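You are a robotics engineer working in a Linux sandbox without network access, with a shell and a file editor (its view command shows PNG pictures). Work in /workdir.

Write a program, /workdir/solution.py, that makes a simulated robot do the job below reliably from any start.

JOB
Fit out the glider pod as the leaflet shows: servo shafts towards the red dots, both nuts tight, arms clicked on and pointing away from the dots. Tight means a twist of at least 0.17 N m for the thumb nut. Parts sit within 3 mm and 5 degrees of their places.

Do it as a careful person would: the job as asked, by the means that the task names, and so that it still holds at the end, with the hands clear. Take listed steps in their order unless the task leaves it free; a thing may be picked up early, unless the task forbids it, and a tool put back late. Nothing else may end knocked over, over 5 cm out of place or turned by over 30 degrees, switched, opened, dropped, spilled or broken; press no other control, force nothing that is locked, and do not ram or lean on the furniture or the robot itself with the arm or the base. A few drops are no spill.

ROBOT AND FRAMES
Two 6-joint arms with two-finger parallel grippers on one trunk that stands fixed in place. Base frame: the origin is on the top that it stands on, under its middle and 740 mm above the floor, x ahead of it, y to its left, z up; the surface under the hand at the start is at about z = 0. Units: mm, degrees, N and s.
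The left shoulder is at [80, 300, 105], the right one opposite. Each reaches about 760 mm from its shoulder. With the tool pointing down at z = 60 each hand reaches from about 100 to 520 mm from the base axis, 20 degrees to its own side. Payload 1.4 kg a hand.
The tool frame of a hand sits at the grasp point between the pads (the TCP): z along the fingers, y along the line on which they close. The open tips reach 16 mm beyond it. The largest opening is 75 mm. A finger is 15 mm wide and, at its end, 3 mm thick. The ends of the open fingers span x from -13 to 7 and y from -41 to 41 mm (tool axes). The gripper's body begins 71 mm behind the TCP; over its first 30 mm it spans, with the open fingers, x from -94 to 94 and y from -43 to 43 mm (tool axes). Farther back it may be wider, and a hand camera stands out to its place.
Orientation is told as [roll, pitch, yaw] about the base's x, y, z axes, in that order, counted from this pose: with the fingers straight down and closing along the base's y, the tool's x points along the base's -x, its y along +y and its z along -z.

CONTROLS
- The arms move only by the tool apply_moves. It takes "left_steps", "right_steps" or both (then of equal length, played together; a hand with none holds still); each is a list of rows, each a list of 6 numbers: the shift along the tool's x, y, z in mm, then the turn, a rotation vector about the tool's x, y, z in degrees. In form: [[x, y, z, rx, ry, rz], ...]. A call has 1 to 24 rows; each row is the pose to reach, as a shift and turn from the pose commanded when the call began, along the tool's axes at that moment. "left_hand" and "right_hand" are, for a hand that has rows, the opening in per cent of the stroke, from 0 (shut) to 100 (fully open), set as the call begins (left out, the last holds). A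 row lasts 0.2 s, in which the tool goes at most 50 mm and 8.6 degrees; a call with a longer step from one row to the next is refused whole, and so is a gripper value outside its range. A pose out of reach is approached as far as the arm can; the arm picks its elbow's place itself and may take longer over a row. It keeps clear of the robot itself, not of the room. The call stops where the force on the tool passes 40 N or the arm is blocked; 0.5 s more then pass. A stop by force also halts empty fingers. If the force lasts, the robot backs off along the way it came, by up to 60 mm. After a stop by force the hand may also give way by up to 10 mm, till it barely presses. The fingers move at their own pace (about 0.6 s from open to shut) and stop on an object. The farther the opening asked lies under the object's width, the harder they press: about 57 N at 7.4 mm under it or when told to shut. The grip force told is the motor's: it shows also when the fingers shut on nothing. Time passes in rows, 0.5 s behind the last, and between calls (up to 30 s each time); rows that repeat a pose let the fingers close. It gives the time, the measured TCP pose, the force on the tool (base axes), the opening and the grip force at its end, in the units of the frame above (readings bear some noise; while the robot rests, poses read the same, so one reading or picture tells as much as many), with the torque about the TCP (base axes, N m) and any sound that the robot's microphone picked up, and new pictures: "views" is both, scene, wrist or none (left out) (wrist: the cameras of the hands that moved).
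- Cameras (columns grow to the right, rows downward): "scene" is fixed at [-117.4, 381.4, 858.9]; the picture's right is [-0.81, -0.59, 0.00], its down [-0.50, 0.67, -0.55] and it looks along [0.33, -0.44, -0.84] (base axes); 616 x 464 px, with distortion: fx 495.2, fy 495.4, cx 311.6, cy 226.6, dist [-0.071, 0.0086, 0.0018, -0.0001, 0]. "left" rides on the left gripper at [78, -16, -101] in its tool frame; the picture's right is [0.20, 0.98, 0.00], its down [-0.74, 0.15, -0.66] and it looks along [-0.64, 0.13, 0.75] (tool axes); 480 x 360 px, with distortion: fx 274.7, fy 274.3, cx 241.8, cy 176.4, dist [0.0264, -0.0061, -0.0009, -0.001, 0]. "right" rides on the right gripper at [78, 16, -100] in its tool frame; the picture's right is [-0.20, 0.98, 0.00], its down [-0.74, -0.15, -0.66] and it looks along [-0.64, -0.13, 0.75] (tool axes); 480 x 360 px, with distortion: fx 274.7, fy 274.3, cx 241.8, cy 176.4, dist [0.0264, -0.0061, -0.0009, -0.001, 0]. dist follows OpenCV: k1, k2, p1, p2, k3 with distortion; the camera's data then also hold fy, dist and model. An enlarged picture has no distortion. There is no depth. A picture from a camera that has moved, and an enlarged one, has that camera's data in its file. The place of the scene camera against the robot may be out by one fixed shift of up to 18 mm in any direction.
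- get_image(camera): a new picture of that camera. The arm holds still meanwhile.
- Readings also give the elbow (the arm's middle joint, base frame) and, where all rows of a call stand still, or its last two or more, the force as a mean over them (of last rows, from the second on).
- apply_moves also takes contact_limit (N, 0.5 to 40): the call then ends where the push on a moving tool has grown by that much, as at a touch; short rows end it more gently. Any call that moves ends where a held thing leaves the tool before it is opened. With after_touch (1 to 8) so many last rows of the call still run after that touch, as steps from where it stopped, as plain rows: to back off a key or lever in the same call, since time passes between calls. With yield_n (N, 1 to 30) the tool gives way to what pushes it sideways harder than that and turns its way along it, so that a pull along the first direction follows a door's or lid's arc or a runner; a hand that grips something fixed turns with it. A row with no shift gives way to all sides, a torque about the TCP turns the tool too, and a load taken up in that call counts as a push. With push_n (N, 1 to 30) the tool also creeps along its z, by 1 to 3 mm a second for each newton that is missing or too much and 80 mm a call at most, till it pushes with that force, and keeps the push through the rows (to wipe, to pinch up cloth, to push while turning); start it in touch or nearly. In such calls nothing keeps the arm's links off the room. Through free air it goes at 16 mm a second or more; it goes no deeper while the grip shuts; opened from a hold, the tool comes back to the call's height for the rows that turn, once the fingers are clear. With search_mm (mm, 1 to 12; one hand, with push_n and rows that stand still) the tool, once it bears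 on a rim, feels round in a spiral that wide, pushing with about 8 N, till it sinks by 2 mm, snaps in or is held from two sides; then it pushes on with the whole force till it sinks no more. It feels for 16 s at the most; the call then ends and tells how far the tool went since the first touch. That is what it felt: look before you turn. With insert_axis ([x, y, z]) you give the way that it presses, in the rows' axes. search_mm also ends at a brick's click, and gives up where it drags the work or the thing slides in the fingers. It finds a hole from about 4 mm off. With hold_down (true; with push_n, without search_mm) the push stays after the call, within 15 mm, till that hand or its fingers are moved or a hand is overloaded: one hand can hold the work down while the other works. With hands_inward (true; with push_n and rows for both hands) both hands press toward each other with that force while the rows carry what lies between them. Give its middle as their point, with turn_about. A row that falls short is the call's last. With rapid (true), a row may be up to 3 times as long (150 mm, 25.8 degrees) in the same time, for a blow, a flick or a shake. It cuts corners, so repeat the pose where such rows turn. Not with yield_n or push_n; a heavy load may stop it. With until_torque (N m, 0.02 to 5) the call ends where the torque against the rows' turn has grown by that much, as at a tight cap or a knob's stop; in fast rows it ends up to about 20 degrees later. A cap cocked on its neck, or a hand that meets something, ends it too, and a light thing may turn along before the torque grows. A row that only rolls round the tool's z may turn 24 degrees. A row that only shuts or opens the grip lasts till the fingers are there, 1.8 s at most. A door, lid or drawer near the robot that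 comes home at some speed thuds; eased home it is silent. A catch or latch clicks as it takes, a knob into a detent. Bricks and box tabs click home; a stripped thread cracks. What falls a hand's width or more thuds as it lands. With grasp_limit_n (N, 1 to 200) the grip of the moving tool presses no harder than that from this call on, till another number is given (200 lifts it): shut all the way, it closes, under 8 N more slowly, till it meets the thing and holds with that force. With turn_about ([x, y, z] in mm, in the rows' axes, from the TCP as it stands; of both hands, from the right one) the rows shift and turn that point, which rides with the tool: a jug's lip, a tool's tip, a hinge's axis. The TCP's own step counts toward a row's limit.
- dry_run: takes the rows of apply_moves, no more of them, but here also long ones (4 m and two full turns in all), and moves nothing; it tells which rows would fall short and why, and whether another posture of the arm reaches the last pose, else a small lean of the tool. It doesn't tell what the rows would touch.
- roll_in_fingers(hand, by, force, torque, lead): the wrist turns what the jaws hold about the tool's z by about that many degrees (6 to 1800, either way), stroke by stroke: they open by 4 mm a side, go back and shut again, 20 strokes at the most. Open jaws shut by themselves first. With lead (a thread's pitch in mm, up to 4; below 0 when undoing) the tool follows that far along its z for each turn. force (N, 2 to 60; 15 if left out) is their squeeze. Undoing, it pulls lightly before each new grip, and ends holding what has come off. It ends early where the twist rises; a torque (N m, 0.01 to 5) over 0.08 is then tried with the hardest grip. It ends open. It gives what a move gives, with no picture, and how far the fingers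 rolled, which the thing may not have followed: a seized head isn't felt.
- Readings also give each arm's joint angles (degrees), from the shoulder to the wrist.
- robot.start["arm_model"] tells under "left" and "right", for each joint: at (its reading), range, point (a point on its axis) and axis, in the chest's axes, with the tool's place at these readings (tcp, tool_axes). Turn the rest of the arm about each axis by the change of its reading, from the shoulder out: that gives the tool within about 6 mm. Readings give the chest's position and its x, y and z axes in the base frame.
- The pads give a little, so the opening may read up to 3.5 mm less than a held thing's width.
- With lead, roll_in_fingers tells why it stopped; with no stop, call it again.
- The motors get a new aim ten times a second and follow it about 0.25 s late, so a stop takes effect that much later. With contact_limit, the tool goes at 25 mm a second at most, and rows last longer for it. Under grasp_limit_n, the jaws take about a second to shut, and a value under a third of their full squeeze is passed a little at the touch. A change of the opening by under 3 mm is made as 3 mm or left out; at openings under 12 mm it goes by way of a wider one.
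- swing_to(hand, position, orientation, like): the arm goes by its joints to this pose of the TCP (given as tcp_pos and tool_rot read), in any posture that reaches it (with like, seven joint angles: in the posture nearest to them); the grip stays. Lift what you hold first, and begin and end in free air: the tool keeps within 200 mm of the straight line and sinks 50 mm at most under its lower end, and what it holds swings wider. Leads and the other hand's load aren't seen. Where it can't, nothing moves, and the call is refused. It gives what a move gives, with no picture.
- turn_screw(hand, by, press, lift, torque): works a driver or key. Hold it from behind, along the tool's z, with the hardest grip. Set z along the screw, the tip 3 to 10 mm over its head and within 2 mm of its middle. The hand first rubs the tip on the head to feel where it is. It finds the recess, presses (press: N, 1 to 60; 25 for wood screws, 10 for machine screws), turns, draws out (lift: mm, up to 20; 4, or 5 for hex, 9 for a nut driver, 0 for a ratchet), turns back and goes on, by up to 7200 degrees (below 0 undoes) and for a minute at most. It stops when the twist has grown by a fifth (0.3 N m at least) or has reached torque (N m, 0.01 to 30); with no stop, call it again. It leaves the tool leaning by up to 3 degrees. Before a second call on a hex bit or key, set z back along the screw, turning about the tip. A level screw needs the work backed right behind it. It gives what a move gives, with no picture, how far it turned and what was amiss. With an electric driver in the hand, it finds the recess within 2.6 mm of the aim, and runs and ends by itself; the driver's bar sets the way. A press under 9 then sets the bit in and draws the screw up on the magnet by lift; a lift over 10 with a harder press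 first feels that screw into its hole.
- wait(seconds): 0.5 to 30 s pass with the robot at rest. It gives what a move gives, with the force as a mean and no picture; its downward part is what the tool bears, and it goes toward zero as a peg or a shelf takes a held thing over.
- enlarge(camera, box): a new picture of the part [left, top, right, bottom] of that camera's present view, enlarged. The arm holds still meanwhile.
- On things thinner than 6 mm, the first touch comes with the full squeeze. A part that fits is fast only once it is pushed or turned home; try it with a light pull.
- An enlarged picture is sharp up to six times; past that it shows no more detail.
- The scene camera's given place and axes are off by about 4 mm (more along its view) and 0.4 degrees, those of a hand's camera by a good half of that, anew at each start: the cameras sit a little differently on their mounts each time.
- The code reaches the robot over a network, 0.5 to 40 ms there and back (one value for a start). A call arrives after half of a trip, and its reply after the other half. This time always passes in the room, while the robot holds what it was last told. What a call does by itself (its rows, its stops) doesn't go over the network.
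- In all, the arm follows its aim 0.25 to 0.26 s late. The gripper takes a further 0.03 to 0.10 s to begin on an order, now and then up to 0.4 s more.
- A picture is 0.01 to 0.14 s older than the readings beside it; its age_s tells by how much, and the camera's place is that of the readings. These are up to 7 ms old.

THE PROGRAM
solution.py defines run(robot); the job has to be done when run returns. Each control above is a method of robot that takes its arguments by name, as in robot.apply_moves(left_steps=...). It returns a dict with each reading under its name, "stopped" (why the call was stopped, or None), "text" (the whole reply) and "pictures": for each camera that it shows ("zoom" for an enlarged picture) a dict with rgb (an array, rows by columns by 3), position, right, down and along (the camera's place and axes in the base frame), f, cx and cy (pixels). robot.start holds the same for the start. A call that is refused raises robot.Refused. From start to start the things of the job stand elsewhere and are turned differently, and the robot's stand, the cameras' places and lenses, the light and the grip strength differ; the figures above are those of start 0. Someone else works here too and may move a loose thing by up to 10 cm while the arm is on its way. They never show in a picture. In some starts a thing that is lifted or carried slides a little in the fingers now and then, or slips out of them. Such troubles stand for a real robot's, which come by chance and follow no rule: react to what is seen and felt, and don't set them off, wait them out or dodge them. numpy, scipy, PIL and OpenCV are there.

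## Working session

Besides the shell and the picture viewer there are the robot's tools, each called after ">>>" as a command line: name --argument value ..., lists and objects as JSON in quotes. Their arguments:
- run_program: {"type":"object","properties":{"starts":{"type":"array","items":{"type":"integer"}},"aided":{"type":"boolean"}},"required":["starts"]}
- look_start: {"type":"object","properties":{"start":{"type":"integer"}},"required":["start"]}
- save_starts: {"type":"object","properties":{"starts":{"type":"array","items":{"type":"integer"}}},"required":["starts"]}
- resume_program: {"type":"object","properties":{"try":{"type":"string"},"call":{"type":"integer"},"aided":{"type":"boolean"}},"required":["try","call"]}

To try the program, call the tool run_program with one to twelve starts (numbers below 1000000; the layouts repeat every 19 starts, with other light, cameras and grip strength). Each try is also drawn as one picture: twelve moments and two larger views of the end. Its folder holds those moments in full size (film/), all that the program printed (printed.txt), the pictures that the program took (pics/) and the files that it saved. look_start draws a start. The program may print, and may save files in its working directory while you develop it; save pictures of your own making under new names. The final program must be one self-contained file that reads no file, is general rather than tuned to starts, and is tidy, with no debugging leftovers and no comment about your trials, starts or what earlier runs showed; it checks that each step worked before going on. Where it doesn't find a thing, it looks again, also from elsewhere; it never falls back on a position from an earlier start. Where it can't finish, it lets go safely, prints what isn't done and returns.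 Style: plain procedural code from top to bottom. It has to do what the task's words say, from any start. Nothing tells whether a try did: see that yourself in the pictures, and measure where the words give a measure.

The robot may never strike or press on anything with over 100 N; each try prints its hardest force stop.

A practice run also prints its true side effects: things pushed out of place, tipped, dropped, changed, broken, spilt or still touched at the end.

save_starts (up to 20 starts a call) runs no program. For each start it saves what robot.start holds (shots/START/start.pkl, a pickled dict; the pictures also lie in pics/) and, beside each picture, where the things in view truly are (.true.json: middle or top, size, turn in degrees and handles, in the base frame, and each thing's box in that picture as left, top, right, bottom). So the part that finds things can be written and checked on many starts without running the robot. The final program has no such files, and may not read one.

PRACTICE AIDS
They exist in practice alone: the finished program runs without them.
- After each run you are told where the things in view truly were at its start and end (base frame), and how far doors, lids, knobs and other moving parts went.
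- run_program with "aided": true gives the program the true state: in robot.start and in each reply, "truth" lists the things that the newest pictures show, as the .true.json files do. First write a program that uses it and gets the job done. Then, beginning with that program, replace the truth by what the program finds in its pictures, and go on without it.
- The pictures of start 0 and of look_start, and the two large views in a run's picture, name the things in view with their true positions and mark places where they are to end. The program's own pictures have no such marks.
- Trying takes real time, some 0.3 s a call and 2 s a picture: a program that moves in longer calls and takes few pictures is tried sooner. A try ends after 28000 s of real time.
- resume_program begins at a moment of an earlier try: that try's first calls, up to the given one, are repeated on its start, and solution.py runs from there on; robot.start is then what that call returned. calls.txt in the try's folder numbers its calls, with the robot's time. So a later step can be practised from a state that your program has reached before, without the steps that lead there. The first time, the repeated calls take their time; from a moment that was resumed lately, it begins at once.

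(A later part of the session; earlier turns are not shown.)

>>> run_program --starts '[292,293,294,295,296,297,298,299,300,301,302,303]'

```text
start 292: the program ran to its end; ended at 1219 s after 927 calls; force stops 0; side effects: none; picture: runs/059_start292/film.png
truly, at the start (base frame, mm): standard servo middle [303.0, 262.0, 23.0], turned -162.0 degrees; standard servo middle [482.0, 133.0, 23.0], turned -111.0 degrees; standard servo middle [389.0, 95.0, 23.0], turned -35.0 degrees; clamp frame middle [414.0, -85.0, 18.0], turned -90.0 degrees; receiver battery middle [496.0, -5.0, 15.0], turned -110.0 degrees; servo arm middle [282.0, -243.0, 21.0], turned -90.0 degrees; servo arm middle [334.0, -243.0, 21.0], turned -90.0 degrees; servo arm middle [386.0, -243.0, 21.0], turned -90.0 degrees; thumb nut middle [496.0, -155.0, 7.0], turned -139.0 degrees; thumb nut middle [357.0, -166.0, 7.0], turned -6.0 degrees; top spar middle [394.0, 343.0, 15.0], turned 0.0 degrees; top spar middle [394.0, 374.0, 15.0], turned 0.0 degrees; trailing edge strip middle [394.0, 405.0, 18.0], turned 0.0 degrees; leading edge strip middle [394.0, 436.0, 20.0], turned 0.0 degrees; slotted spar middle [394.0, 467.0, 19.0], turned 0.0 degrees; slotted spar middle [394.0, 498.0, 19.0], turned 0.0 degrees
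truly, at the end (base frame, mm): standard servo middle [285.0, 45.0, 53.0], turned -90.0 degrees; standard servo middle [285.0, -45.0, 53.0], turned -90.0 degrees; standard servo middle [285.0, 0.0, 53.0], turned -90.0 degrees; clamp frame middle [285.0, 0.0, 60.0], turned -90.0 degrees; receiver battery middle [285.0, 152.0, 57.0], turned -89.0 degrees; servo arm middle [285.0, 45.0, 76.0], turned -90.0 degrees; servo arm middle [284.0, 0.0, 76.0], turned -89.0 degrees; servo arm middle [284.0, -45.0, 76.0], turned -90.0 degrees; thumb nut middle [285.0, 90.0, 69.0], turned -59.0 degrees; thumb nut middle [285.0, -90.0, 69.0], turned 1.0 degrees; top spar middle [394.0, 374.0, 15.0], turned 0.0 degrees; trailing edge strip middle [394.0, 405.0, 18.0], turned 0.0 degrees; top spar middle [394.0, 343.0, 15.0], turned 0.0 degrees; leading edge strip middle [394.0, 436.0, 20.0], turned 0.0 degrees; slotted spar middle [394.0, 467.0, 19.0], turned 0.0 degrees; slotted spar middle [394.0, 498.0, 19.0], turned 0.0 degrees
The pod is fitted out.

start 293: the program ran to its end; ended at 1159 s after 1102 calls; force stops 0; side effects: none; picture: runs/059_start293/film.png
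truly, at the start (base frame, mm): standard servo middle [490.0, -164.0, 23.0], turned -151.0 degrees; standard servo middle [367.0, 82.0, 23.0], turned 112.0 degrees; standard servo middle [461.0, 178.0, 23.0], turned -161.0 degrees; clamp frame middle [414.0, -185.0, 18.0], turned -90.0 degrees; receiver battery middle [482.0, -291.0, 15.0], turned -88.0 degrees; servo arm middle [282.0, -343.0, 21.0], turned -90.0 degrees; servo arm middle [334.0, -343.0, 21.0], turned -90.0 degrees; servo arm middle [386.0, -343.0, 21.0], turned -90.0 degrees; thumb nut middle [104.0, -134.0, 7.0], turned 0.0 degrees; trailing edge strip middle [394.0, 305.0, 18.0], turned 0.0 degrees; top spar middle [394.0, 274.0, 15.0], turned 0.0 degrees; leading edge strip middle [394.0, 336.0, 20.0], turned 0.0 degrees; top spar middle [394.0, 243.0, 15.0], turned 0.0 degrees; slotted spar middle [394.0, 367.0, 19.0], turned 0.0 degrees; slotted spar middle [394.0, 398.0, 19.0], turned 0.0 degrees; wing joiner rod middle [467.0, 525.0, 24.0], turned -90.0 degrees
truly, at the end (base frame, mm): standard servo middle [285.0, -55.0, 53.0], turned -90.0 degrees; standard servo middle [285.0, -145.0, 53.0], turned -90.0 degrees; standard servo middle [285.0, -100.0, 53.0], turned -90.0 degrees; clamp frame middle [286.0, -100.0, 60.0], turned -90.0 degrees; receiver battery middle [286.0, 53.0, 57.0], turned -90.0 degrees; servo arm middle [285.0, -55.0, 76.0], turned -90.0 degrees; servo arm middle [285.0, -145.0, 76.0], turned -90.0 degrees; servo arm middle [285.0, -100.0, 76.0], turned -90.0 degrees; thumb nut middle [285.0, -190.0, 69.0], turned 6.0 degrees; thumb nut middle [285.0, -10.0, 69.0], turned 169.0 degrees; slotted spar middle [394.0, 367.0, 19.0], turned 0.0 degrees; leading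 edge strip middle [394.0, 336.0, 20.0], turned 0.0 degrees; slotted spar middle [394.0, 398.0, 19.0], turned 0.0 degrees; trailing edge strip middle [394.0, 305.0, 18.0], turned 0.0 degrees; top spar middle [394.0, 274.0, 15.0], turned 0.0 degrees; top spar middle [394.0, 243.0, 15.0], turned 0.0 degrees
The pod is fitted out.

start 294: the program ran to its end; ended at 1246 s after 932 calls; force stops 0; side effects: none; picture: runs/059_start294/film.png
truly, at the start (base frame, mm): standard servo middle [529.0, 341.0, 23.0], turned -118.0 degrees; standard servo middle [430.0, 380.0, 23.0], turned 89.0 degrees; standard servo middle [406.0, 174.0, 23.0], turned -73.0 degrees; clamp frame middle [414.0, 15.0, 18.0], turned -90.0 degrees; receiver battery middle [493.0, 171.0, 15.0], turned 129.0 degrees; servo arm middle [282.0, -143.0, 21.0], turned -90.0 degrees; servo arm middle [334.0, -143.0, 21.0], turned -90.0 degrees; servo arm middle [386.0, -143.0, 21.0], turned -90.0 degrees; thumb nut middle [352.0, -281.0, 7.0], turned 131.0 degrees; thumb nut middle [488.0, -92.0, 7.0], turned 81.0 degrees; top spar middle [394.0, 443.0, 15.0], turned 0.0 degrees; top spar middle [394.0, 474.0, 15.0], turned 0.0 degrees; trailing edge strip middle [394.0, 505.0, 18.0], turned 0.0 degrees; leading edge strip middle [394.0, 536.0, 20.0], turned 0.0 degrees; slotted spar middle [394.0, 567.0, 19.0], turned 0.0 degrees; slotted spar middle [394.0, 598.0, 19.0], turned 0.0 degrees
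truly, at the end (base frame, mm): standard servo middle [285.0, 100.0, 53.0], turned -90.0 degrees; standard servo middle [285.0, 145.0, 53.0], turned -90.0 degrees; standard servo middle [285.0, 55.0, 53.0], turned -90.0 degrees; clamp frame middle [285.0, 100.0, 60.0], turned -90.0 degrees; receiver battery middle [285.0, 252.0, 57.0], turned 90.0 degrees; servo arm middle [285.0, 145.0, 76.0], turned -91.0 degrees; servo arm middle [285.0, 100.0, 76.0], turned -89.0 degrees; servo arm middle [285.0, 55.0, 76.0], turned -89.0 degrees; thumb nut middle [285.0, 10.0, 69.0], turned 26.0 degrees; thumb nut middle [285.0, 190.0, 69.0], turned 125.0 degrees; top spar middle [394.0, 443.0, 15.0], turned 0.0 degrees; top spar middle [394.0, 474.0, 15.0], turned 0.0 degrees; trailing edge strip middle [394.0, 505.0, 18.0], turned 0.0 degrees; leading edge strip middle [394.0, 536.0, 20.0], turned 0.0 degrees; slotted spar middle [394.0, 567.0, 19.0], turned 0.0 degrees; slotted spar middle [394.0, 598.0, 19.0], turned 0.0 degrees
The pod is fitted out.

start 295: the program ran to its end; ended at 1304 s after 1120 calls; force stops 0; side effects: none; picture: runs/059_start295/film.png
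truly, at the start (base frame, mm): standard servo middle [350.0, 331.0, 23.0], turned -117.0 degrees; standard servo middle [397.0, 216.0, 23.0], turned 125.0 degrees; standard servo middle [546.0, 315.0, 23.0], turned -169.0 degrees; clamp frame middle [414.0, -35.0, 18.0], turned -90.0 degrees; receiver battery middle [267.0, 314.0, 15.0], turned -20.0 degrees; servo arm middle [282.0, -193.0, 21.0], turned -90.0 degrees; servo arm middle [334.0, -193.0, 21.0], turned -90.0 degrees; servo arm middle [386.0, -193.0, 21.0], turned -90.0 degrees; thumb nut middle [271.0, -335.0, 7.0], turned 26.0 degrees; thumb nut middle [475.0, -190.0, 7.0], turned -93.0 degrees; top spar middle [394.0, 393.0, 15.0], turned 0.0 degrees; top spar middle [394.0, 424.0, 15.0], turned 0.0 degrees; trailing edge strip middle [394.0, 455.0, 18.0], turned 0.0 degrees; leading edge strip middle [394.0, 486.0, 20.0], turned 0.0 degrees; slotted spar middle [394.0, 517.0, 19.0], turned 0.0 degrees; slotted spar middle [394.0, 548.0, 19.0], turned 0.0 degrees
truly, at the end (base frame, mm): standard servo middle [285.0, 5.0, 53.0], turned -90.0 degrees; standard servo middle [285.0, 50.0, 53.0], turned -90.0 degrees; standard servo middle [285.0, 95.0, 53.0], turned -90.0 degrees; clamp frame middle [286.0, 50.0, 60.0], turned -90.0 degrees; receiver battery middle [285.0, 201.0, 57.0], turned -90.0 degrees; servo arm middle [285.0, 95.0, 76.0], turned -88.0 degrees; servo arm middle [285.0, 50.0, 76.0], turned -90.0 degrees; servo arm middle [285.0, 5.0, 76.0], turned -89.0 degrees; thumb nut middle [285.0, -40.0, 69.0], turned -5.0 degrees; thumb nut middle [285.0, 140.0, 69.0], turned 76.0 degrees; top spar middle [394.0, 393.0, 15.0], turned 0.0 degrees; top spar middle [394.0, 424.0, 15.0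], turned 0.0 degrees; trailing edge strip middle [394.0, 455.0, 18.0], turned 0.0 degrees; leading edge strip middle [394.0, 486.0, 20.0], turned 0.0 degrees; slotted spar middle [394.0, 517.0, 19.0], turned 0.0 degrees; slotted spar middle [394.0, 548.0, 19.0], turned 0.0 degrees
The pod is fitted out.

start 296: the program ran to its end; ended at 1278 s after 964 calls; force stops 0; side effects: none; picture: runs/059_start296/film.png
truly, at the start (base frame, mm): standard servo middle [355.0, 378.0, 23.0], turned -128.0 degrees; standard servo middle [438.0, 341.0, 23.0], turned -5.0 degrees; standard servo middle [472.0, 127.0, 23.0], turned 4.0 degrees; clamp frame middle [414.0, 15.0, 18.0], turned -90.0 degrees; receiver battery middle [391.0, 184.0, 15.0], turned -105.0 degrees; servo arm middle [282.0, -143.0, 21.0], turned -90.0 degrees; servo arm middle [334.0, -143.0, 21.0], turned -90.0 degrees; servo arm middle [386.0, -143.0, 21.0], turned -90.0 degrees; thumb nut middle [335.0, -179.0, 15.0], turned -165.0 degrees; thumb nut middle [353.0, -8.0, 7.0], turned -139.0 degrees; top spar middle [394.0, 443.0, 15.0], turned 0.0 degrees; top spar middle [394.0, 474.0, 15.0], turned 0.0 degrees; trailing edge strip middle [394.0, 505.0, 18.0], turned 0.0 degrees; leading edge strip middle [394.0, 536.0, 20.0], turned 0.0 degrees; slotted spar middle [394.0, 567.0, 19.0], turned 0.0 degrees; glider leaflet middle [654.0, 115.0, 133.0], turned -90.0 degrees
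truly, at the end (base frame, mm): standard servo middle [285.0, 100.0, 53.0], turned -90.0 degrees; standard servo middle [285.0, 145.0, 53.0], turned -90.0 degrees; standard servo middle [285.0, 55.0, 53.0], turned -90.0 degrees; clamp frame middle [286.0, 100.0, 60.0], turned -90.0 degrees; receiver battery middle [285.0, 253.0, 57.0], turned 90.0 degrees; servo arm middle [285.0, 100.0, 76.0], turned -90.0 degrees; servo arm middle [285.0, 145.0, 76.0], turned -88.0 degrees; servo arm middle [285.0, 55.0, 76.0], turned -89.0 degrees; thumb nut middle [285.0, 10.0, 69.0], turned -100.0 degrees; thumb nut middle [285.0, 190.0, 69.0], turned 156.0 degrees; top spar middle [394.0, 443.0, 15.0], turned 0.0 degrees; top spar middle [394.0, 474.0, 15.0], turned 0.0 degrees; trailing edge strip middle [394.0, 505.0, 18.0], turned 0.0 degrees; leading edge strip middle [394.0, 536.0, 20.0], turned 0.0 degrees; slotted spar middle [394.0, 567.0, 19.0], turned 0.0 degrees; slotted spar middle [394.0, 598.0, 19.0], turned 0.0 degrees
The pod is fitted out.

start 297: the program ran to its end; ended at 1504 s after 1303 calls; force stops 0; side effects: none; picture: runs/059_start297/film.png
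truly, at the start (base frame, mm): standard servo middle [440.0, 201.0, 23.0], turned -95.0 degrees; standard servo middle [474.0, 320.0, 23.0], turned -139.0 degrees; standard servo middle [101.0, 48.0, 23.0], turned -68.0 degrees; clamp frame middle [414.0, 15.0, 18.0], turned -90.0 degrees; receiver battery middle [492.0, -66.0, 15.0], turned 27.0 degrees; servo arm middle [282.0, -143.0, 21.0], turned -90.0 degrees; servo arm middle [334.0, -143.0, 21.0], turned -90.0 degrees; servo arm middle [386.0, -143.0, 21.0], turned -90.0 degrees; thumb nut middle [149.0, -111.0, 7.0], turned -177.0 degrees; thumb nut middle [498.0, -146.0, 7.0], turned -54.0 degrees; top spar middle [394.0, 443.0, 15.0], turned 0.0 degrees; top spar middle [394.0, 474.0, 15.0], turned 0.0 degrees; trailing edge strip middle [394.0, 505.0, 18.0], turned 0.0 degrees; leading edge strip middle [394.0, 536.0, 20.0], turned 0.0 degrees; slotted spar middle [394.0, 567.0, 19.0], turned 0.0 degrees; slotted spar middle [394.0, 598.0, 19.0], turned 0.0 degrees
truly, at the end (base frame, mm): standard servo middle [285.0, 100.0, 53.0], turned -90.0 degrees; standard servo middle [285.0, 55.0, 53.0], turned -90.0 degrees; standard servo middle [285.0, 145.0, 53.0], turned -90.0 degrees; clamp frame middle [285.0, 100.0, 60.0], turned -90.0 degrees; receiver battery middle [286.0, 252.0, 57.0], turned 90.0 degrees; servo arm middle [285.0, 145.0, 76.0], turned -89.0 degrees; servo arm middle [285.0, 100.0, 76.0], turned -91.0 degrees; servo arm middle [285.0, 55.0, 76.0], turned -89.0 degrees; thumb nut middle [285.0, 10.0, 69.0], turned -101.0 degrees; thumb nut middle [285.0, 190.0, 69.0], turned -20.0 degrees; top spar middle [394.0, 443.0, 15.0], turned 0.0 degrees; top spar middle [394.0, 474.0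, 15.0], turned 0.0 degrees; trailing edge strip middle [394.0, 505.0, 18.0], turned 0.0 degrees; leading edge strip middle [394.0, 536.0, 20.0], turned 0.0 degrees; slotted spar middle [394.0, 567.0, 19.0], turned 0.0 degrees; slotted spar middle [394.0, 598.0, 19.0], turned 0.0 degrees
The pod is fitted out.

start 298: the program ran to its end; ended at 1233 s after 1023 calls; force stops 0; side effects: none; picture: runs/059_start298/film.png
truly, at the start (base frame, mm): standard servo middle [323.0, 294.0, 23.0], turned 1.0 degrees; standard servo middle [480.0, 20.0, 23.0], turned -157.0 degrees; standard servo middle [389.0, 197.0, 23.0], turned -15.0 degrees; clamp frame middle [414.0, -35.0, 18.0], turned -90.0 degrees; receiver battery middle [452.0, 181.0, 15.0], turned 108.0 degrees; servo arm middle [282.0, -193.0, 21.0], turned -90.0 degrees; servo arm middle [334.0, -193.0, 21.0], turned -90.0 degrees; servo arm middle [386.0, -193.0, 21.0], turned -90.0 degrees; thumb nut middle [411.0, -247.0, 15.0], turned 14.0 degrees; thumb nut middle [336.0, -123.0, 7.0], turned 151.0 degrees; top spar middle [394.0, 393.0, 15.0], turned 0.0 degrees; top spar middle [394.0, 424.0, 15.0], turned 0.0 degrees; trailing edge strip middle [394.0, 455.0, 18.0], turned 0.0 degrees; leading edge strip middle [394.0, 486.0, 20.0], turned 0.0 degrees; slotted spar middle [394.0, 517.0, 19.0], turned 0.0 degrees; slotted spar middle [394.0, 548.0, 19.0], turned 0.0 degrees
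truly, at the end (base frame, mm): standard servo middle [285.0, 95.0, 53.0], turned -90.0 degrees; standard servo middle [285.0, 50.0, 53.0], turned -90.0 degrees; standard servo middle [285.0, 5.0, 53.0], turned -90.0 degrees; clamp frame middle [285.0, 50.0, 60.0], turned -90.0 degrees; receiver battery middle [285.0, 203.0, 57.0], turned 90.0 degrees; servo arm middle [285.0, 95.0, 76.0], turned -90.0 degrees; servo arm middle [284.0, 50.0, 76.0], turned -90.0 degrees; servo arm middle [285.0, 5.0, 76.0], turned -90.0 degrees; thumb nut middle [285.0, 140.0, 69.0], turned -150.0 degrees; thumb nut middle [285.0, -40.0, 69.0], turned -166.0 degrees; top spar middle [394.0, 393.0, 15.0], turned 0.0 degrees; top spar middle [394.0, 424.0, 15.0], turned 0.0 degrees; trailing edge strip middle [394.0, 455.0, 18.0], turned 0.0 degrees; leading edge strip middle [394.0, 486.0, 20.0], turned 0.0 degrees; slotted spar middle [394.0, 517.0, 19.0], turned 0.0 degrees; slotted spar middle [394.0, 548.0, 19.0], turned 0.0 degrees
The pod is fitted out.

start 299: the program ran to its end; ended at 1209 s after 977 calls; force stops 0; side effects: none; picture: runs/059_start299/film.png
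truly, at the start (base frame, mm): standard servo middle [294.0, 269.0, 23.0], turned -69.0 degrees; standard servo middle [398.0, 82.0, 23.0], turned -25.0 degrees; standard servo middle [349.0, -248.0, 23.0], turned 105.0 degrees; clamp frame middle [314.0, -85.0, 18.0], turned -90.0 degrees; receiver battery middle [405.0, 218.0, 15.0], turned 173.0 degrees; servo arm middle [182.0, -243.0, 21.0], turned -90.0 degrees; servo arm middle [234.0, -243.0, 21.0], turned -90.0 degrees; servo arm middle [286.0, -243.0, 21.0], turned -90.0 degrees; thumb nut middle [227.0, -306.0, 15.0], turned 144.0 degrees; top spar middle [294.0, 343.0, 15.0], turned 0.0 degrees; top spar middle [294.0, 374.0, 15.0], turned 0.0 degrees; trailing edge strip middle [294.0, 405.0, 18.0], turned 0.0 degrees; leading edge strip middle [294.0, 436.0, 20.0], turned 0.0 degrees; slotted spar middle [294.0, 467.0, 19.0], turned 0.0 degrees; slotted spar middle [294.0, 498.0, 19.0], turned 0.0 degrees; glider leaflet middle [538.0, -63.0, 133.0], turned -90.0 degrees
truly, at the end (base frame, mm): standard servo middle [185.0, -45.0, 53.0], turned -90.0 degrees; standard servo middle [185.0, 45.0, 53.0], turned -90.0 degrees; standard servo middle [185.0, 0.0, 53.0], turned -90.0 degrees; clamp frame middle [185.0, 0.0, 60.0], turned -90.0 degrees; receiver battery middle [185.0, 153.0, 57.0], turned 90.0 degrees; servo arm middle [185.0, -45.0, 76.0], turned -88.0 degrees; servo arm middle [184.0, 45.0, 76.0], turned -90.0 degrees; servo arm middle [184.0, 0.0, 76.0], turned -89.0 degrees; thumb nut middle [185.0, 90.0, 69.0], turned 159.0 degrees; thumb nut middle [185.0, -90.0, 69.0], turned -114.0 degrees; top spar middle [294.0, 374.0, 15.0], turned 0.0 degrees; trailing edge strip middle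 [294.0, 405.0, 18.0], turned 0.0 degrees; top spar middle [294.0, 343.0, 15.0], turned 0.0 degrees; leading edge strip middle [294.0, 436.0, 20.0], turned 0.0 degrees; slotted spar middle [294.0, 467.0, 19.0], turned 0.0 degrees; slotted spar middle [294.0, 498.0, 19.0], turned 0.0 degrees
The pod is fitted out.

start 300: the program ran to its end; ended at 1203 s after 950 calls; force stops 0; side effects: none; picture: runs/059_start300/film.png
truly, at the start (base frame, mm): standard servo middle [254.0, -94.0, 23.0], turned 7.0 degrees; standard servo middle [390.0, 26.0, 23.0], turned -77.0 degrees; standard servo middle [397.0, -142.0, 23.0], turned 43.0 degrees; clamp frame middle [314.0, -135.0, 18.0], turned -90.0 degrees; receiver battery middle [310.0, 74.0, 15.0], turned -171.0 degrees; servo arm middle [182.0, -293.0, 21.0], turned -90.0 degrees; servo arm middle [234.0, -293.0, 21.0], turned -90.0 degrees; servo arm middle [286.0, -293.0, 21.0], turned -90.0 degrees; thumb nut middle [365.0, -339.0, 7.0], turned -3.0 degrees; thumb nut middle [377.0, -219.0, 7.0], turned 94.0 degrees; top spar middle [294.0, 293.0, 15.0], turned 0.0 degrees; top spar middle [294.0, 324.0, 15.0], turned 0.0 degrees; trailing edge strip middle [294.0, 355.0, 18.0], turned 0.0 degrees; leading edge strip middle [294.0, 386.0, 20.0], turned 0.0 degrees; slotted spar middle [294.0, 417.0, 19.0], turned 0.0 degrees; slotted spar middle [294.0, 448.0, 19.0], turned 0.0 degrees
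truly, at the end (base frame, mm): standard servo middle [185.0, -5.0, 53.0], turned -90.0 degrees; standard servo middle [185.0, -95.0, 53.0], turned -90.0 degrees; standard servo middle [185.0, -50.0, 53.0], turned -90.0 degrees; clamp frame middle [185.0, -50.0, 60.0], turned -90.0 degrees; receiver battery middle [185.0, 103.0, 57.0], turned 90.0 degrees; servo arm middle [184.0, -94.0, 76.0], turned -92.0 degrees; servo arm middle [185.0, -49.0, 76.0], turned -91.0 degrees; servo arm middle [185.0, -5.0, 76.0], turned -90.0 degrees; thumb nut middle [185.0, -140.0, 69.0], turned 68.0 degrees; thumb nut middle [185.0, 40.0, 69.0], turned 4.0 degrees; leading edge strip middle [294.0, 386.0, 20.0], turned 0.0 degrees; trailing edge strip middle [294.0, 355.0, 18.0], turned 0.0 degrees; top spar middle [294.0, 324.0, 15.0], turned 0.0 degrees; slotted spar middle [294.0, 448.0, 19.0], turned 0.0 degrees; top spar middle [294.0, 293.0, 15.0], turned 0.0 degrees; glider leaflet middle [543.0, -80.0, 133.0], turned -90.0 degrees
The pod is fitted out.

start 301: the program ran to its end; ended at 1221 s after 961 calls; force stops 0; side effects: none; picture: runs/059_start301/film.png
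truly, at the start (base frame, mm): standard servo middle [435.0, 14.0, 23.0], turned -8.0 degrees; standard servo middle [508.0, 136.0, 23.0], turned -23.0 degrees; standard servo middle [380.0, 176.0, 23.0], turned -162.0 degrees; clamp frame middle [414.0, -135.0, 18.0], turned -90.0 degrees; receiver battery middle [483.0, 239.0, 15.0], turned 20.0 degrees; servo arm middle [282.0, -293.0, 21.0], turned -90.0 degrees; servo arm middle [334.0, -293.0, 21.0], turned -90.0 degrees; servo arm middle [386.0, -293.0, 21.0], turned -90.0 degrees; thumb nut middle [207.0, -399.0, 7.0], turned 122.0 degrees; thumb nut middle [467.0, -303.0, 7.0], turned 161.0 degrees; top spar middle [394.0, 293.0, 15.0], turned 0.0 degrees; top spar middle [394.0, 324.0, 15.0], turned 0.0 degrees; trailing edge strip middle [394.0, 355.0, 18.0], turned 0.0 degrees; leading edge strip middle [394.0, 386.0, 20.0], turned 0.0 degrees; slotted spar middle [394.0, 417.0, 19.0], turned 0.0 degrees; slotted spar middle [394.0, 448.0, 19.0], turned 0.0 degrees
truly, at the end (base frame, mm): standard servo middle [285.0, -95.0, 53.0], turned -90.0 degrees; standard servo middle [285.0, -5.0, 53.0], turned -90.0 degrees; standard servo middle [285.0, -50.0, 53.0], turned -90.0 degrees; clamp frame middle [285.0, -49.0, 60.0], turned 90.0 degrees; receiver battery middle [285.0, 102.0, 57.0], turned -90.0 degrees; servo arm middle [284.0, -5.0, 76.0], turned -90.0 degrees; servo arm middle [284.0, -49.0, 76.0], turned -92.0 degrees; thumb nut middle [285.0, -140.0, 69.0], turned -154.0 degrees; thumb nut middle [285.0, 40.0, 69.0], turned -87.0 degrees; trailing edge strip middle [394.0, 355.0, 18.0], turned 0.0 degrees; leading edge strip middle [394.0, 386.0, 20.0], turned 0.0 degrees; top spar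 middle [394.0, 324.0, 15.0], turned 0.0 degrees; slotted spar middle [394.0, 417.0, 19.0], turned 0.0 degrees; top spar middle [394.0, 293.0, 15.0], turned 0.0 degrees; slotted spar middle [394.0, 448.0, 19.0], turned 0.0 degrees; wing joiner rod middle [467.0, 575.0, 24.0], turned -90.0 degrees
The pod is fitted out.

start 302: the program ran to its end; ended at 1903 s after 2069 calls; force stops 0; side effects: none; picture: runs/059_start302/film.png
truly, at the start (base frame, mm): standard servo middle [256.0, 293.0, 23.0], turned 45.0 degrees; standard servo middle [258.0, 108.0, 23.0], turned 21.0 degrees; clamp frame middle [314.0, -85.0, 18.0], turned -90.0 degrees; receiver battery middle [290.0, 211.0, 15.0], turned -170.0 degrees; servo arm middle [182.0, -243.0, 21.0], turned -90.0 degrees; servo arm middle [234.0, -243.0, 21.0], turned -90.0 degrees; servo arm middle [286.0, -243.0, 21.0], turned -90.0 degrees; top spar middle [294.0, 343.0, 15.0], turned 0.0 degrees; top spar middle [294.0, 374.0, 15.0], turned 0.0 degrees; trailing edge strip middle [294.0, 405.0, 18.0], turned 0.0 degrees; leading edge strip middle [294.0, 436.0, 20.0], turned 0.0 degrees; slotted spar middle [294.0, 467.0, 19.0], turned 0.0 degrees; slotted spar middle [294.0, 498.0, 19.0], turned 0.0 degrees; glider leaflet middle [527.0, 70.0, 133.0], turned -96.0 degrees; locating rod middle [401.0, 625.0, 23.0], turned -90.0 degrees; wing joiner rod middle [367.0, 625.0, 24.0], turned -90.0 degrees
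truly, at the end (base frame, mm): standard servo middle [185.0, 0.0, 53.0], turned -90.0 degrees; standard servo middle [185.0, 45.0, 53.0], turned -90.0 degrees; standard servo middle [185.0, -45.0, 53.0], turned -90.0 degrees; clamp frame middle [185.0, 0.0, 60.0], turned -90.0 degrees; receiver battery middle [186.0, 152.0, 57.0], turned 90.0 degrees; servo arm middle [185.0, -45.0, 76.0], turned -89.0 degrees; servo arm middle [185.0, 0.0, 76.0], turned -90.0 degrees; servo arm middle [184.0, 45.0, 76.0], turned -89.0 degrees; thumb nut middle [185.0, -90.0, 69.0], turned -18.0 degrees; thumb nut middle [185.0, 90.0, 69.0], turned 133.0 degrees; top spar middle [294.0, 374.0, 15.0], turned 0.0 degrees; trailing edge strip middle [294.0, 405.0, 18.0], turned 0.0 degrees; top spar middle [294.0, 343.0, 15.0], turned 0.0 degrees; leading edge strip middle [294.0, 436.0, 20.0], turned 0.0 degrees; slotted spar middle [294.0, 467.0, 19.0], turned 0.0 degrees; slotted spar middle [294.0, 498.0, 19.0], turned 0.0 degrees
The pod is fitted out.

start 303: the program ran to its end; ended at 1250 s after 1186 calls; force stops 0; side effects: none; picture: runs/059_start303/film.png
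truly, at the start (base frame, mm): standard servo middle [479.0, 274.0, 23.0], turned -33.0 degrees; standard servo middle [448.0, 53.0, 23.0], turned 102.0 degrees; standard servo middle [348.0, 233.0, 23.0], turned -174.0 degrees; clamp frame middle [414.0, -85.0, 18.0], turned -90.0 degrees; receiver battery middle [494.0, -7.0, 15.0], turned -125.0 degrees; servo arm middle [282.0, -243.0, 21.0], turned -90.0 degrees; servo arm middle [334.0, -243.0, 21.0], turned -90.0 degrees; servo arm middle [386.0, -243.0, 21.0], turned -90.0 degrees; thumb nut middle [206.0, -199.0, 7.0], turned 34.0 degrees; thumb nut middle [268.0, -281.0, 15.0], turned -109.0 degrees; top spar middle [394.0, 343.0, 15.0], turned 0.0 degrees; top spar middle [394.0, 374.0, 15.0], turned 0.0 degrees; trailing edge strip middle [394.0, 405.0, 18.0], turned 0.0 degrees; leading edge strip middle [394.0, 436.0, 20.0], turned 0.0 degrees; slotted spar middle [394.0, 467.0, 19.0], turned 0.0 degrees; slotted spar middle [394.0, 498.0, 19.0], turned 0.0 degrees
truly, at the end (base frame, mm): standard servo middle [285.0, -45.0, 53.0], turned -90.0 degrees; standard servo middle [285.0, 45.0, 53.0], turned -90.0 degrees; standard servo middle [285.0, 0.0, 53.0], turned -90.0 degrees; clamp frame middle [285.0, 0.0, 60.0], turned -90.0 degrees; receiver battery middle [285.0, 153.0, 57.0], turned -90.0 degrees; servo arm middle [285.0, 45.0, 76.0], turned -90.0 degrees; servo arm middle [285.0, 1.0, 76.0], turned -91.0 degrees; servo arm middle [284.0, -45.0, 76.0], turned -90.0 degrees; thumb nut middle [285.0, -90.0, 69.0], turned -83.0 degrees; thumb nut middle [285.0, 90.0, 69.0], turned 108.0 degrees; trailing edge strip middle [394.0, 405.0, 18.0], turned 0.0 degrees; top spar middle [394.0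, 374.0, 15.0], turned 0.0 degrees; top spar middle [394.0, 343.0, 15.0], turned 0.0 degrees; leading edge strip middle [394.0, 436.0, 20.0], turned 0.0 degrees; slotted spar middle [394.0, 467.0, 19.0], turned 0.0 degrees; slotted spar middle [394.0, 498.0, 19.0], turned 0.0 degrees
The pod is fitted out.
```

```bash
cd /workdir && cmp solution.py tmp/solution_plain_050.py && echo same && ls runs/059_start301 && ls runs/059_start301/pics | sort -n | tail -20 && cat runs/059_start301/printed.txt | tail -30
```

```text
same
calls.txt
film
film.png
pics
printed.txt
solution.py
1001_right.json
1001_right.png
1002_zoom.json
1002_zoom.png
1005_right.json
1005_right.png
1006_zoom.json
1006_zoom.png
1009_right.json
1009_right.png
1010_zoom.json
1010_zoom.png
1013_right.json
1013_right.png
1014_zoom.json
1014_zoom.png
1018_right.json
1018_right.png
1019_zoom.json
1019_zoom.png
The pod is fitted out.
```

```bash
cd /workdir && ls runs/059_start302 && ls runs/059_start302/pics | wc -l && ls runs/059_start301/pics | wc -l && head -20 runs/059_start302/calls.txt | cut -c1-220 && cat runs/059_start302/printed.txt | tail
```

```text
calls.txt
film
film.png
pics
printed.txt
solution.py
734
494
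1 1.6 s apply_moves
2 2.6 s wait
3 2.6 s get_image
4 2.6 s enlarge
5 6.3 s apply_moves
6 7.3 s wait
7 7.4 s get_image
8 7.4 s enlarge
9 9.7 s apply_moves
10 10.7 s wait
11 10.8 s get_image
12 10.8 s enlarge
13 13.2 s apply_moves
14 15.7 s apply_moves
15 16.7 s wait
16 16.7 s get_image
17 20.4 s apply_moves
18 21.5 s wait
19 21.5 s get_image
20 23.8 s apply_moves
The pod is fitted out.
```

```bash
cd /workdir && python3 - <<'E'
import glob,os
from PIL import Image, ImageDraw
fs=sorted(glob.glob('runs/059_start301/pics/*_right.png'),key=lambda f:int(os.path.basename(f).split('_')[0]))[-6:]
W=Image.new('RGB',(480*3,360*2))
for i,f in enumerate(fs):
    im=Image.open(f).convert('RGB'); ImageDraw.Draw(im).text((4,4),os.path.basename(f),fill=(255,0,0)); W.paste(im,(480*(i%3),360*(i//3)))
W.save('tmp/a.png')
fs=sorted(glob.glob('runs/059_start301/pics/*_zoom.png'),key=lambda f:int(os.path.basename(f).split('_')[0]))[-6:]
W=Image.new('RGB',(520*3,400*2))
for i,f in enumerate(fs):
    im=Image.open(f).convert('RGB'); im.thumbnail((520,400)); ImageDraw.Draw(im).text((4,4),os.path.basename(f),fill=(255,0,0)); W.paste(im,(520*(i%3),400*(i//3)))
W.save('tmp/b.png')
E
awk '{print $4}' runs/059_start302/calls.txt | sort | uniq -c; grep -n -E "roll_in|swing_to|turn_screw" runs/059_start302/calls.txt | head -50; echo; grep -n -E "roll_in|swing_to|turn_screw" runs/059_start301/calls.txt | head
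```

```text
    767 apply_moves
    717 dry_run
    143 enlarge
    221 get_image
    221 wait
```

View /workdir/tmp/a.png

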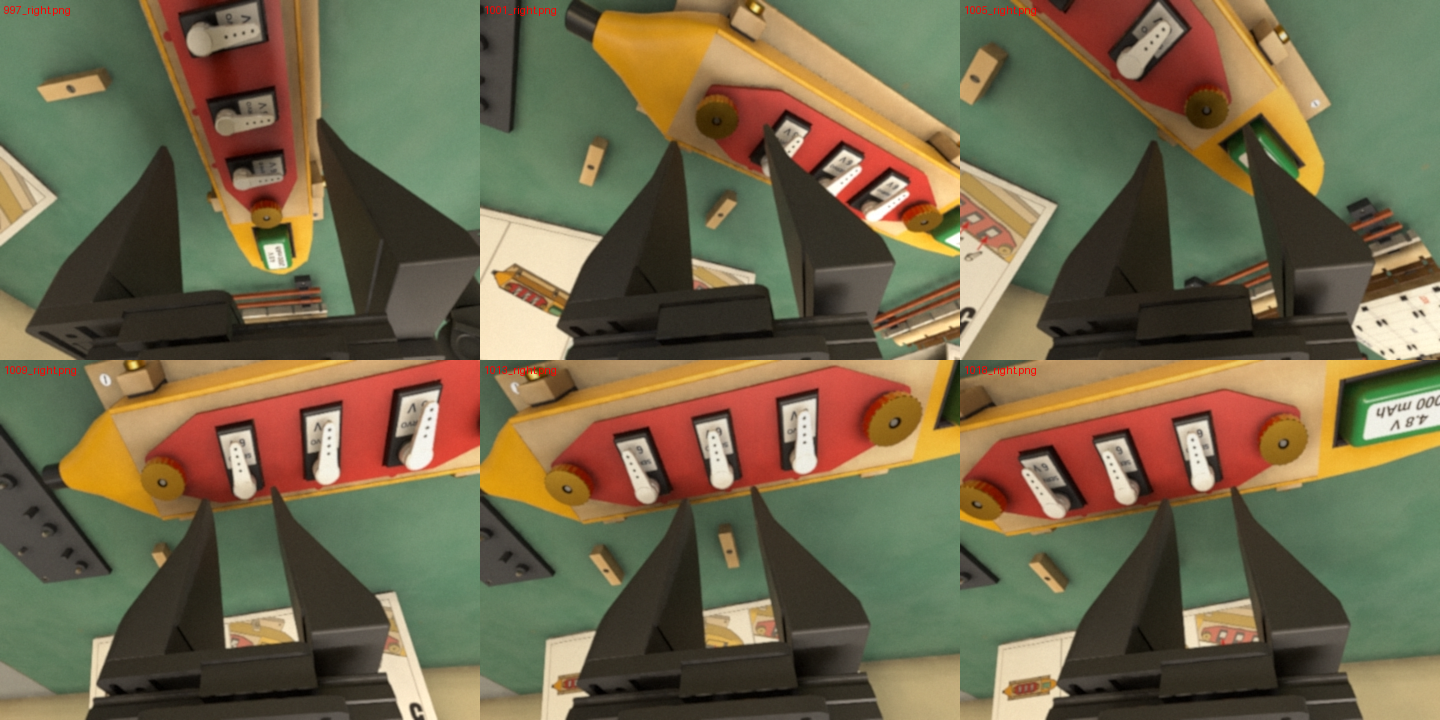

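View /workdir/runs/059_start302/film.png

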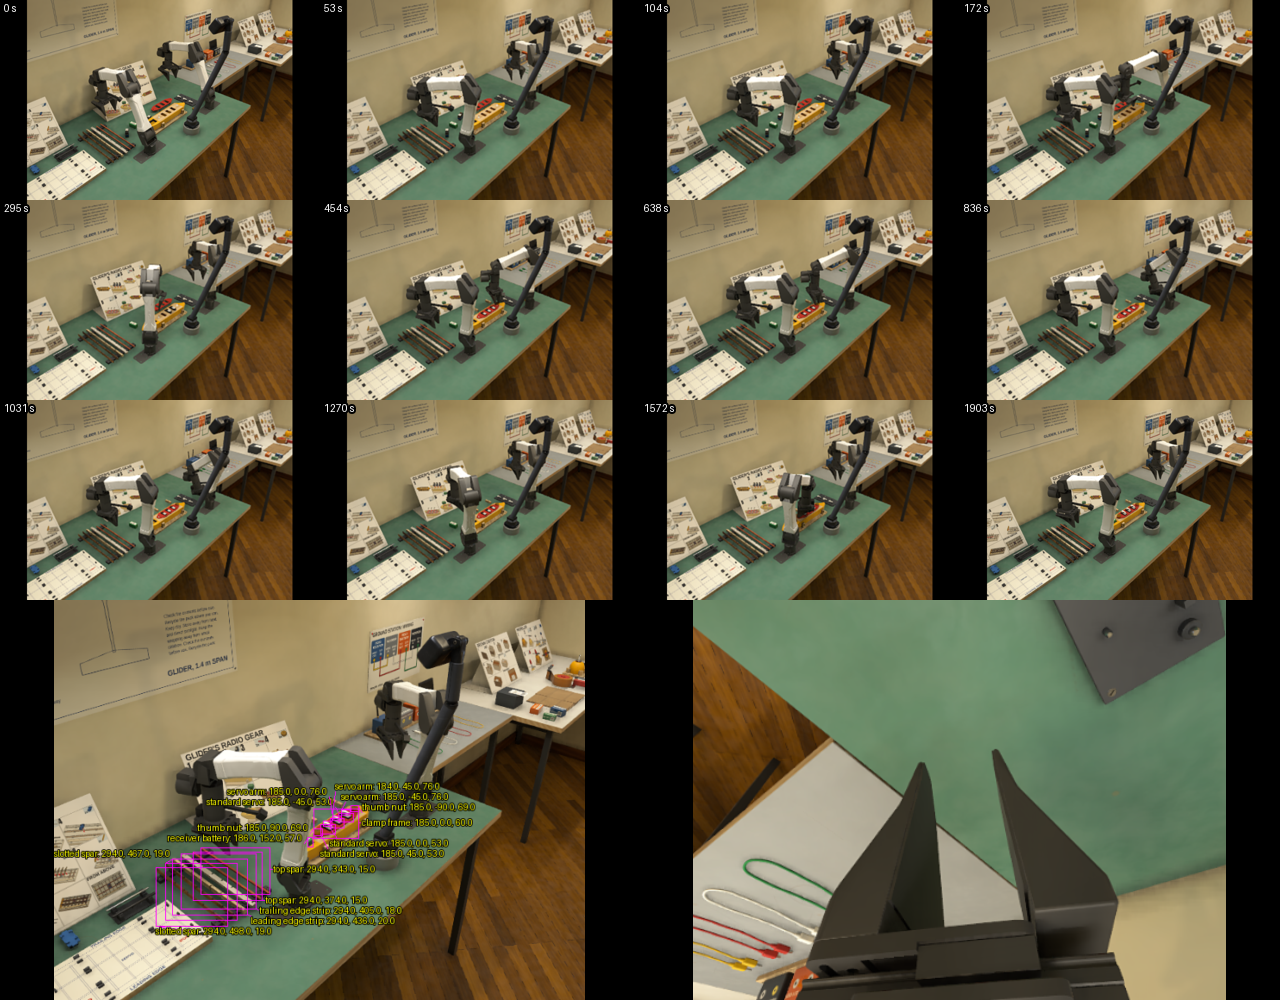

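```bash
cd /workdir && python3 - <<'E'
import glob,os
from PIL import Image, ImageDraw
t={}
for l in open('runs/059_start302/calls.txt'):
    p=l.split(); t[int(p[0])]=float(p[1])
fs=[f for f in glob.glob('runs/059_start302/pics/*.png') if f.endswith('_left.png') or f.endswith('_right.png')]
fs.sort(key=lambda f:int(os.path.basename(f).split('_')[0]))
fs=[f for f in fs if t.get(int(os.path.basename(f).split('_')[0]),0)>1080]
print(len(fs))
for k in range(0,len(fs),48):
    W=Image.new('RGB',(240*8,180*6))
    for i,f in enumerate(fs[k:k+48]):
        im=Image.open(f).convert('RGB').resize((240,180)); n=int(os.path.basename(f).split('_')[0])
        ImageDraw.Draw(im).text((4,4),f"{os.path.basename(f)[:-4]} {t[n]:.0f}s",fill=(255,0,0)); W.paste(im,(240*(i%8),180*(i//8)))
    W.save(f'tmp/c{k//48}.png')
E
ls tmp/c?.png
```

```text
84
tmp/c0.png
tmp/c1.png
```

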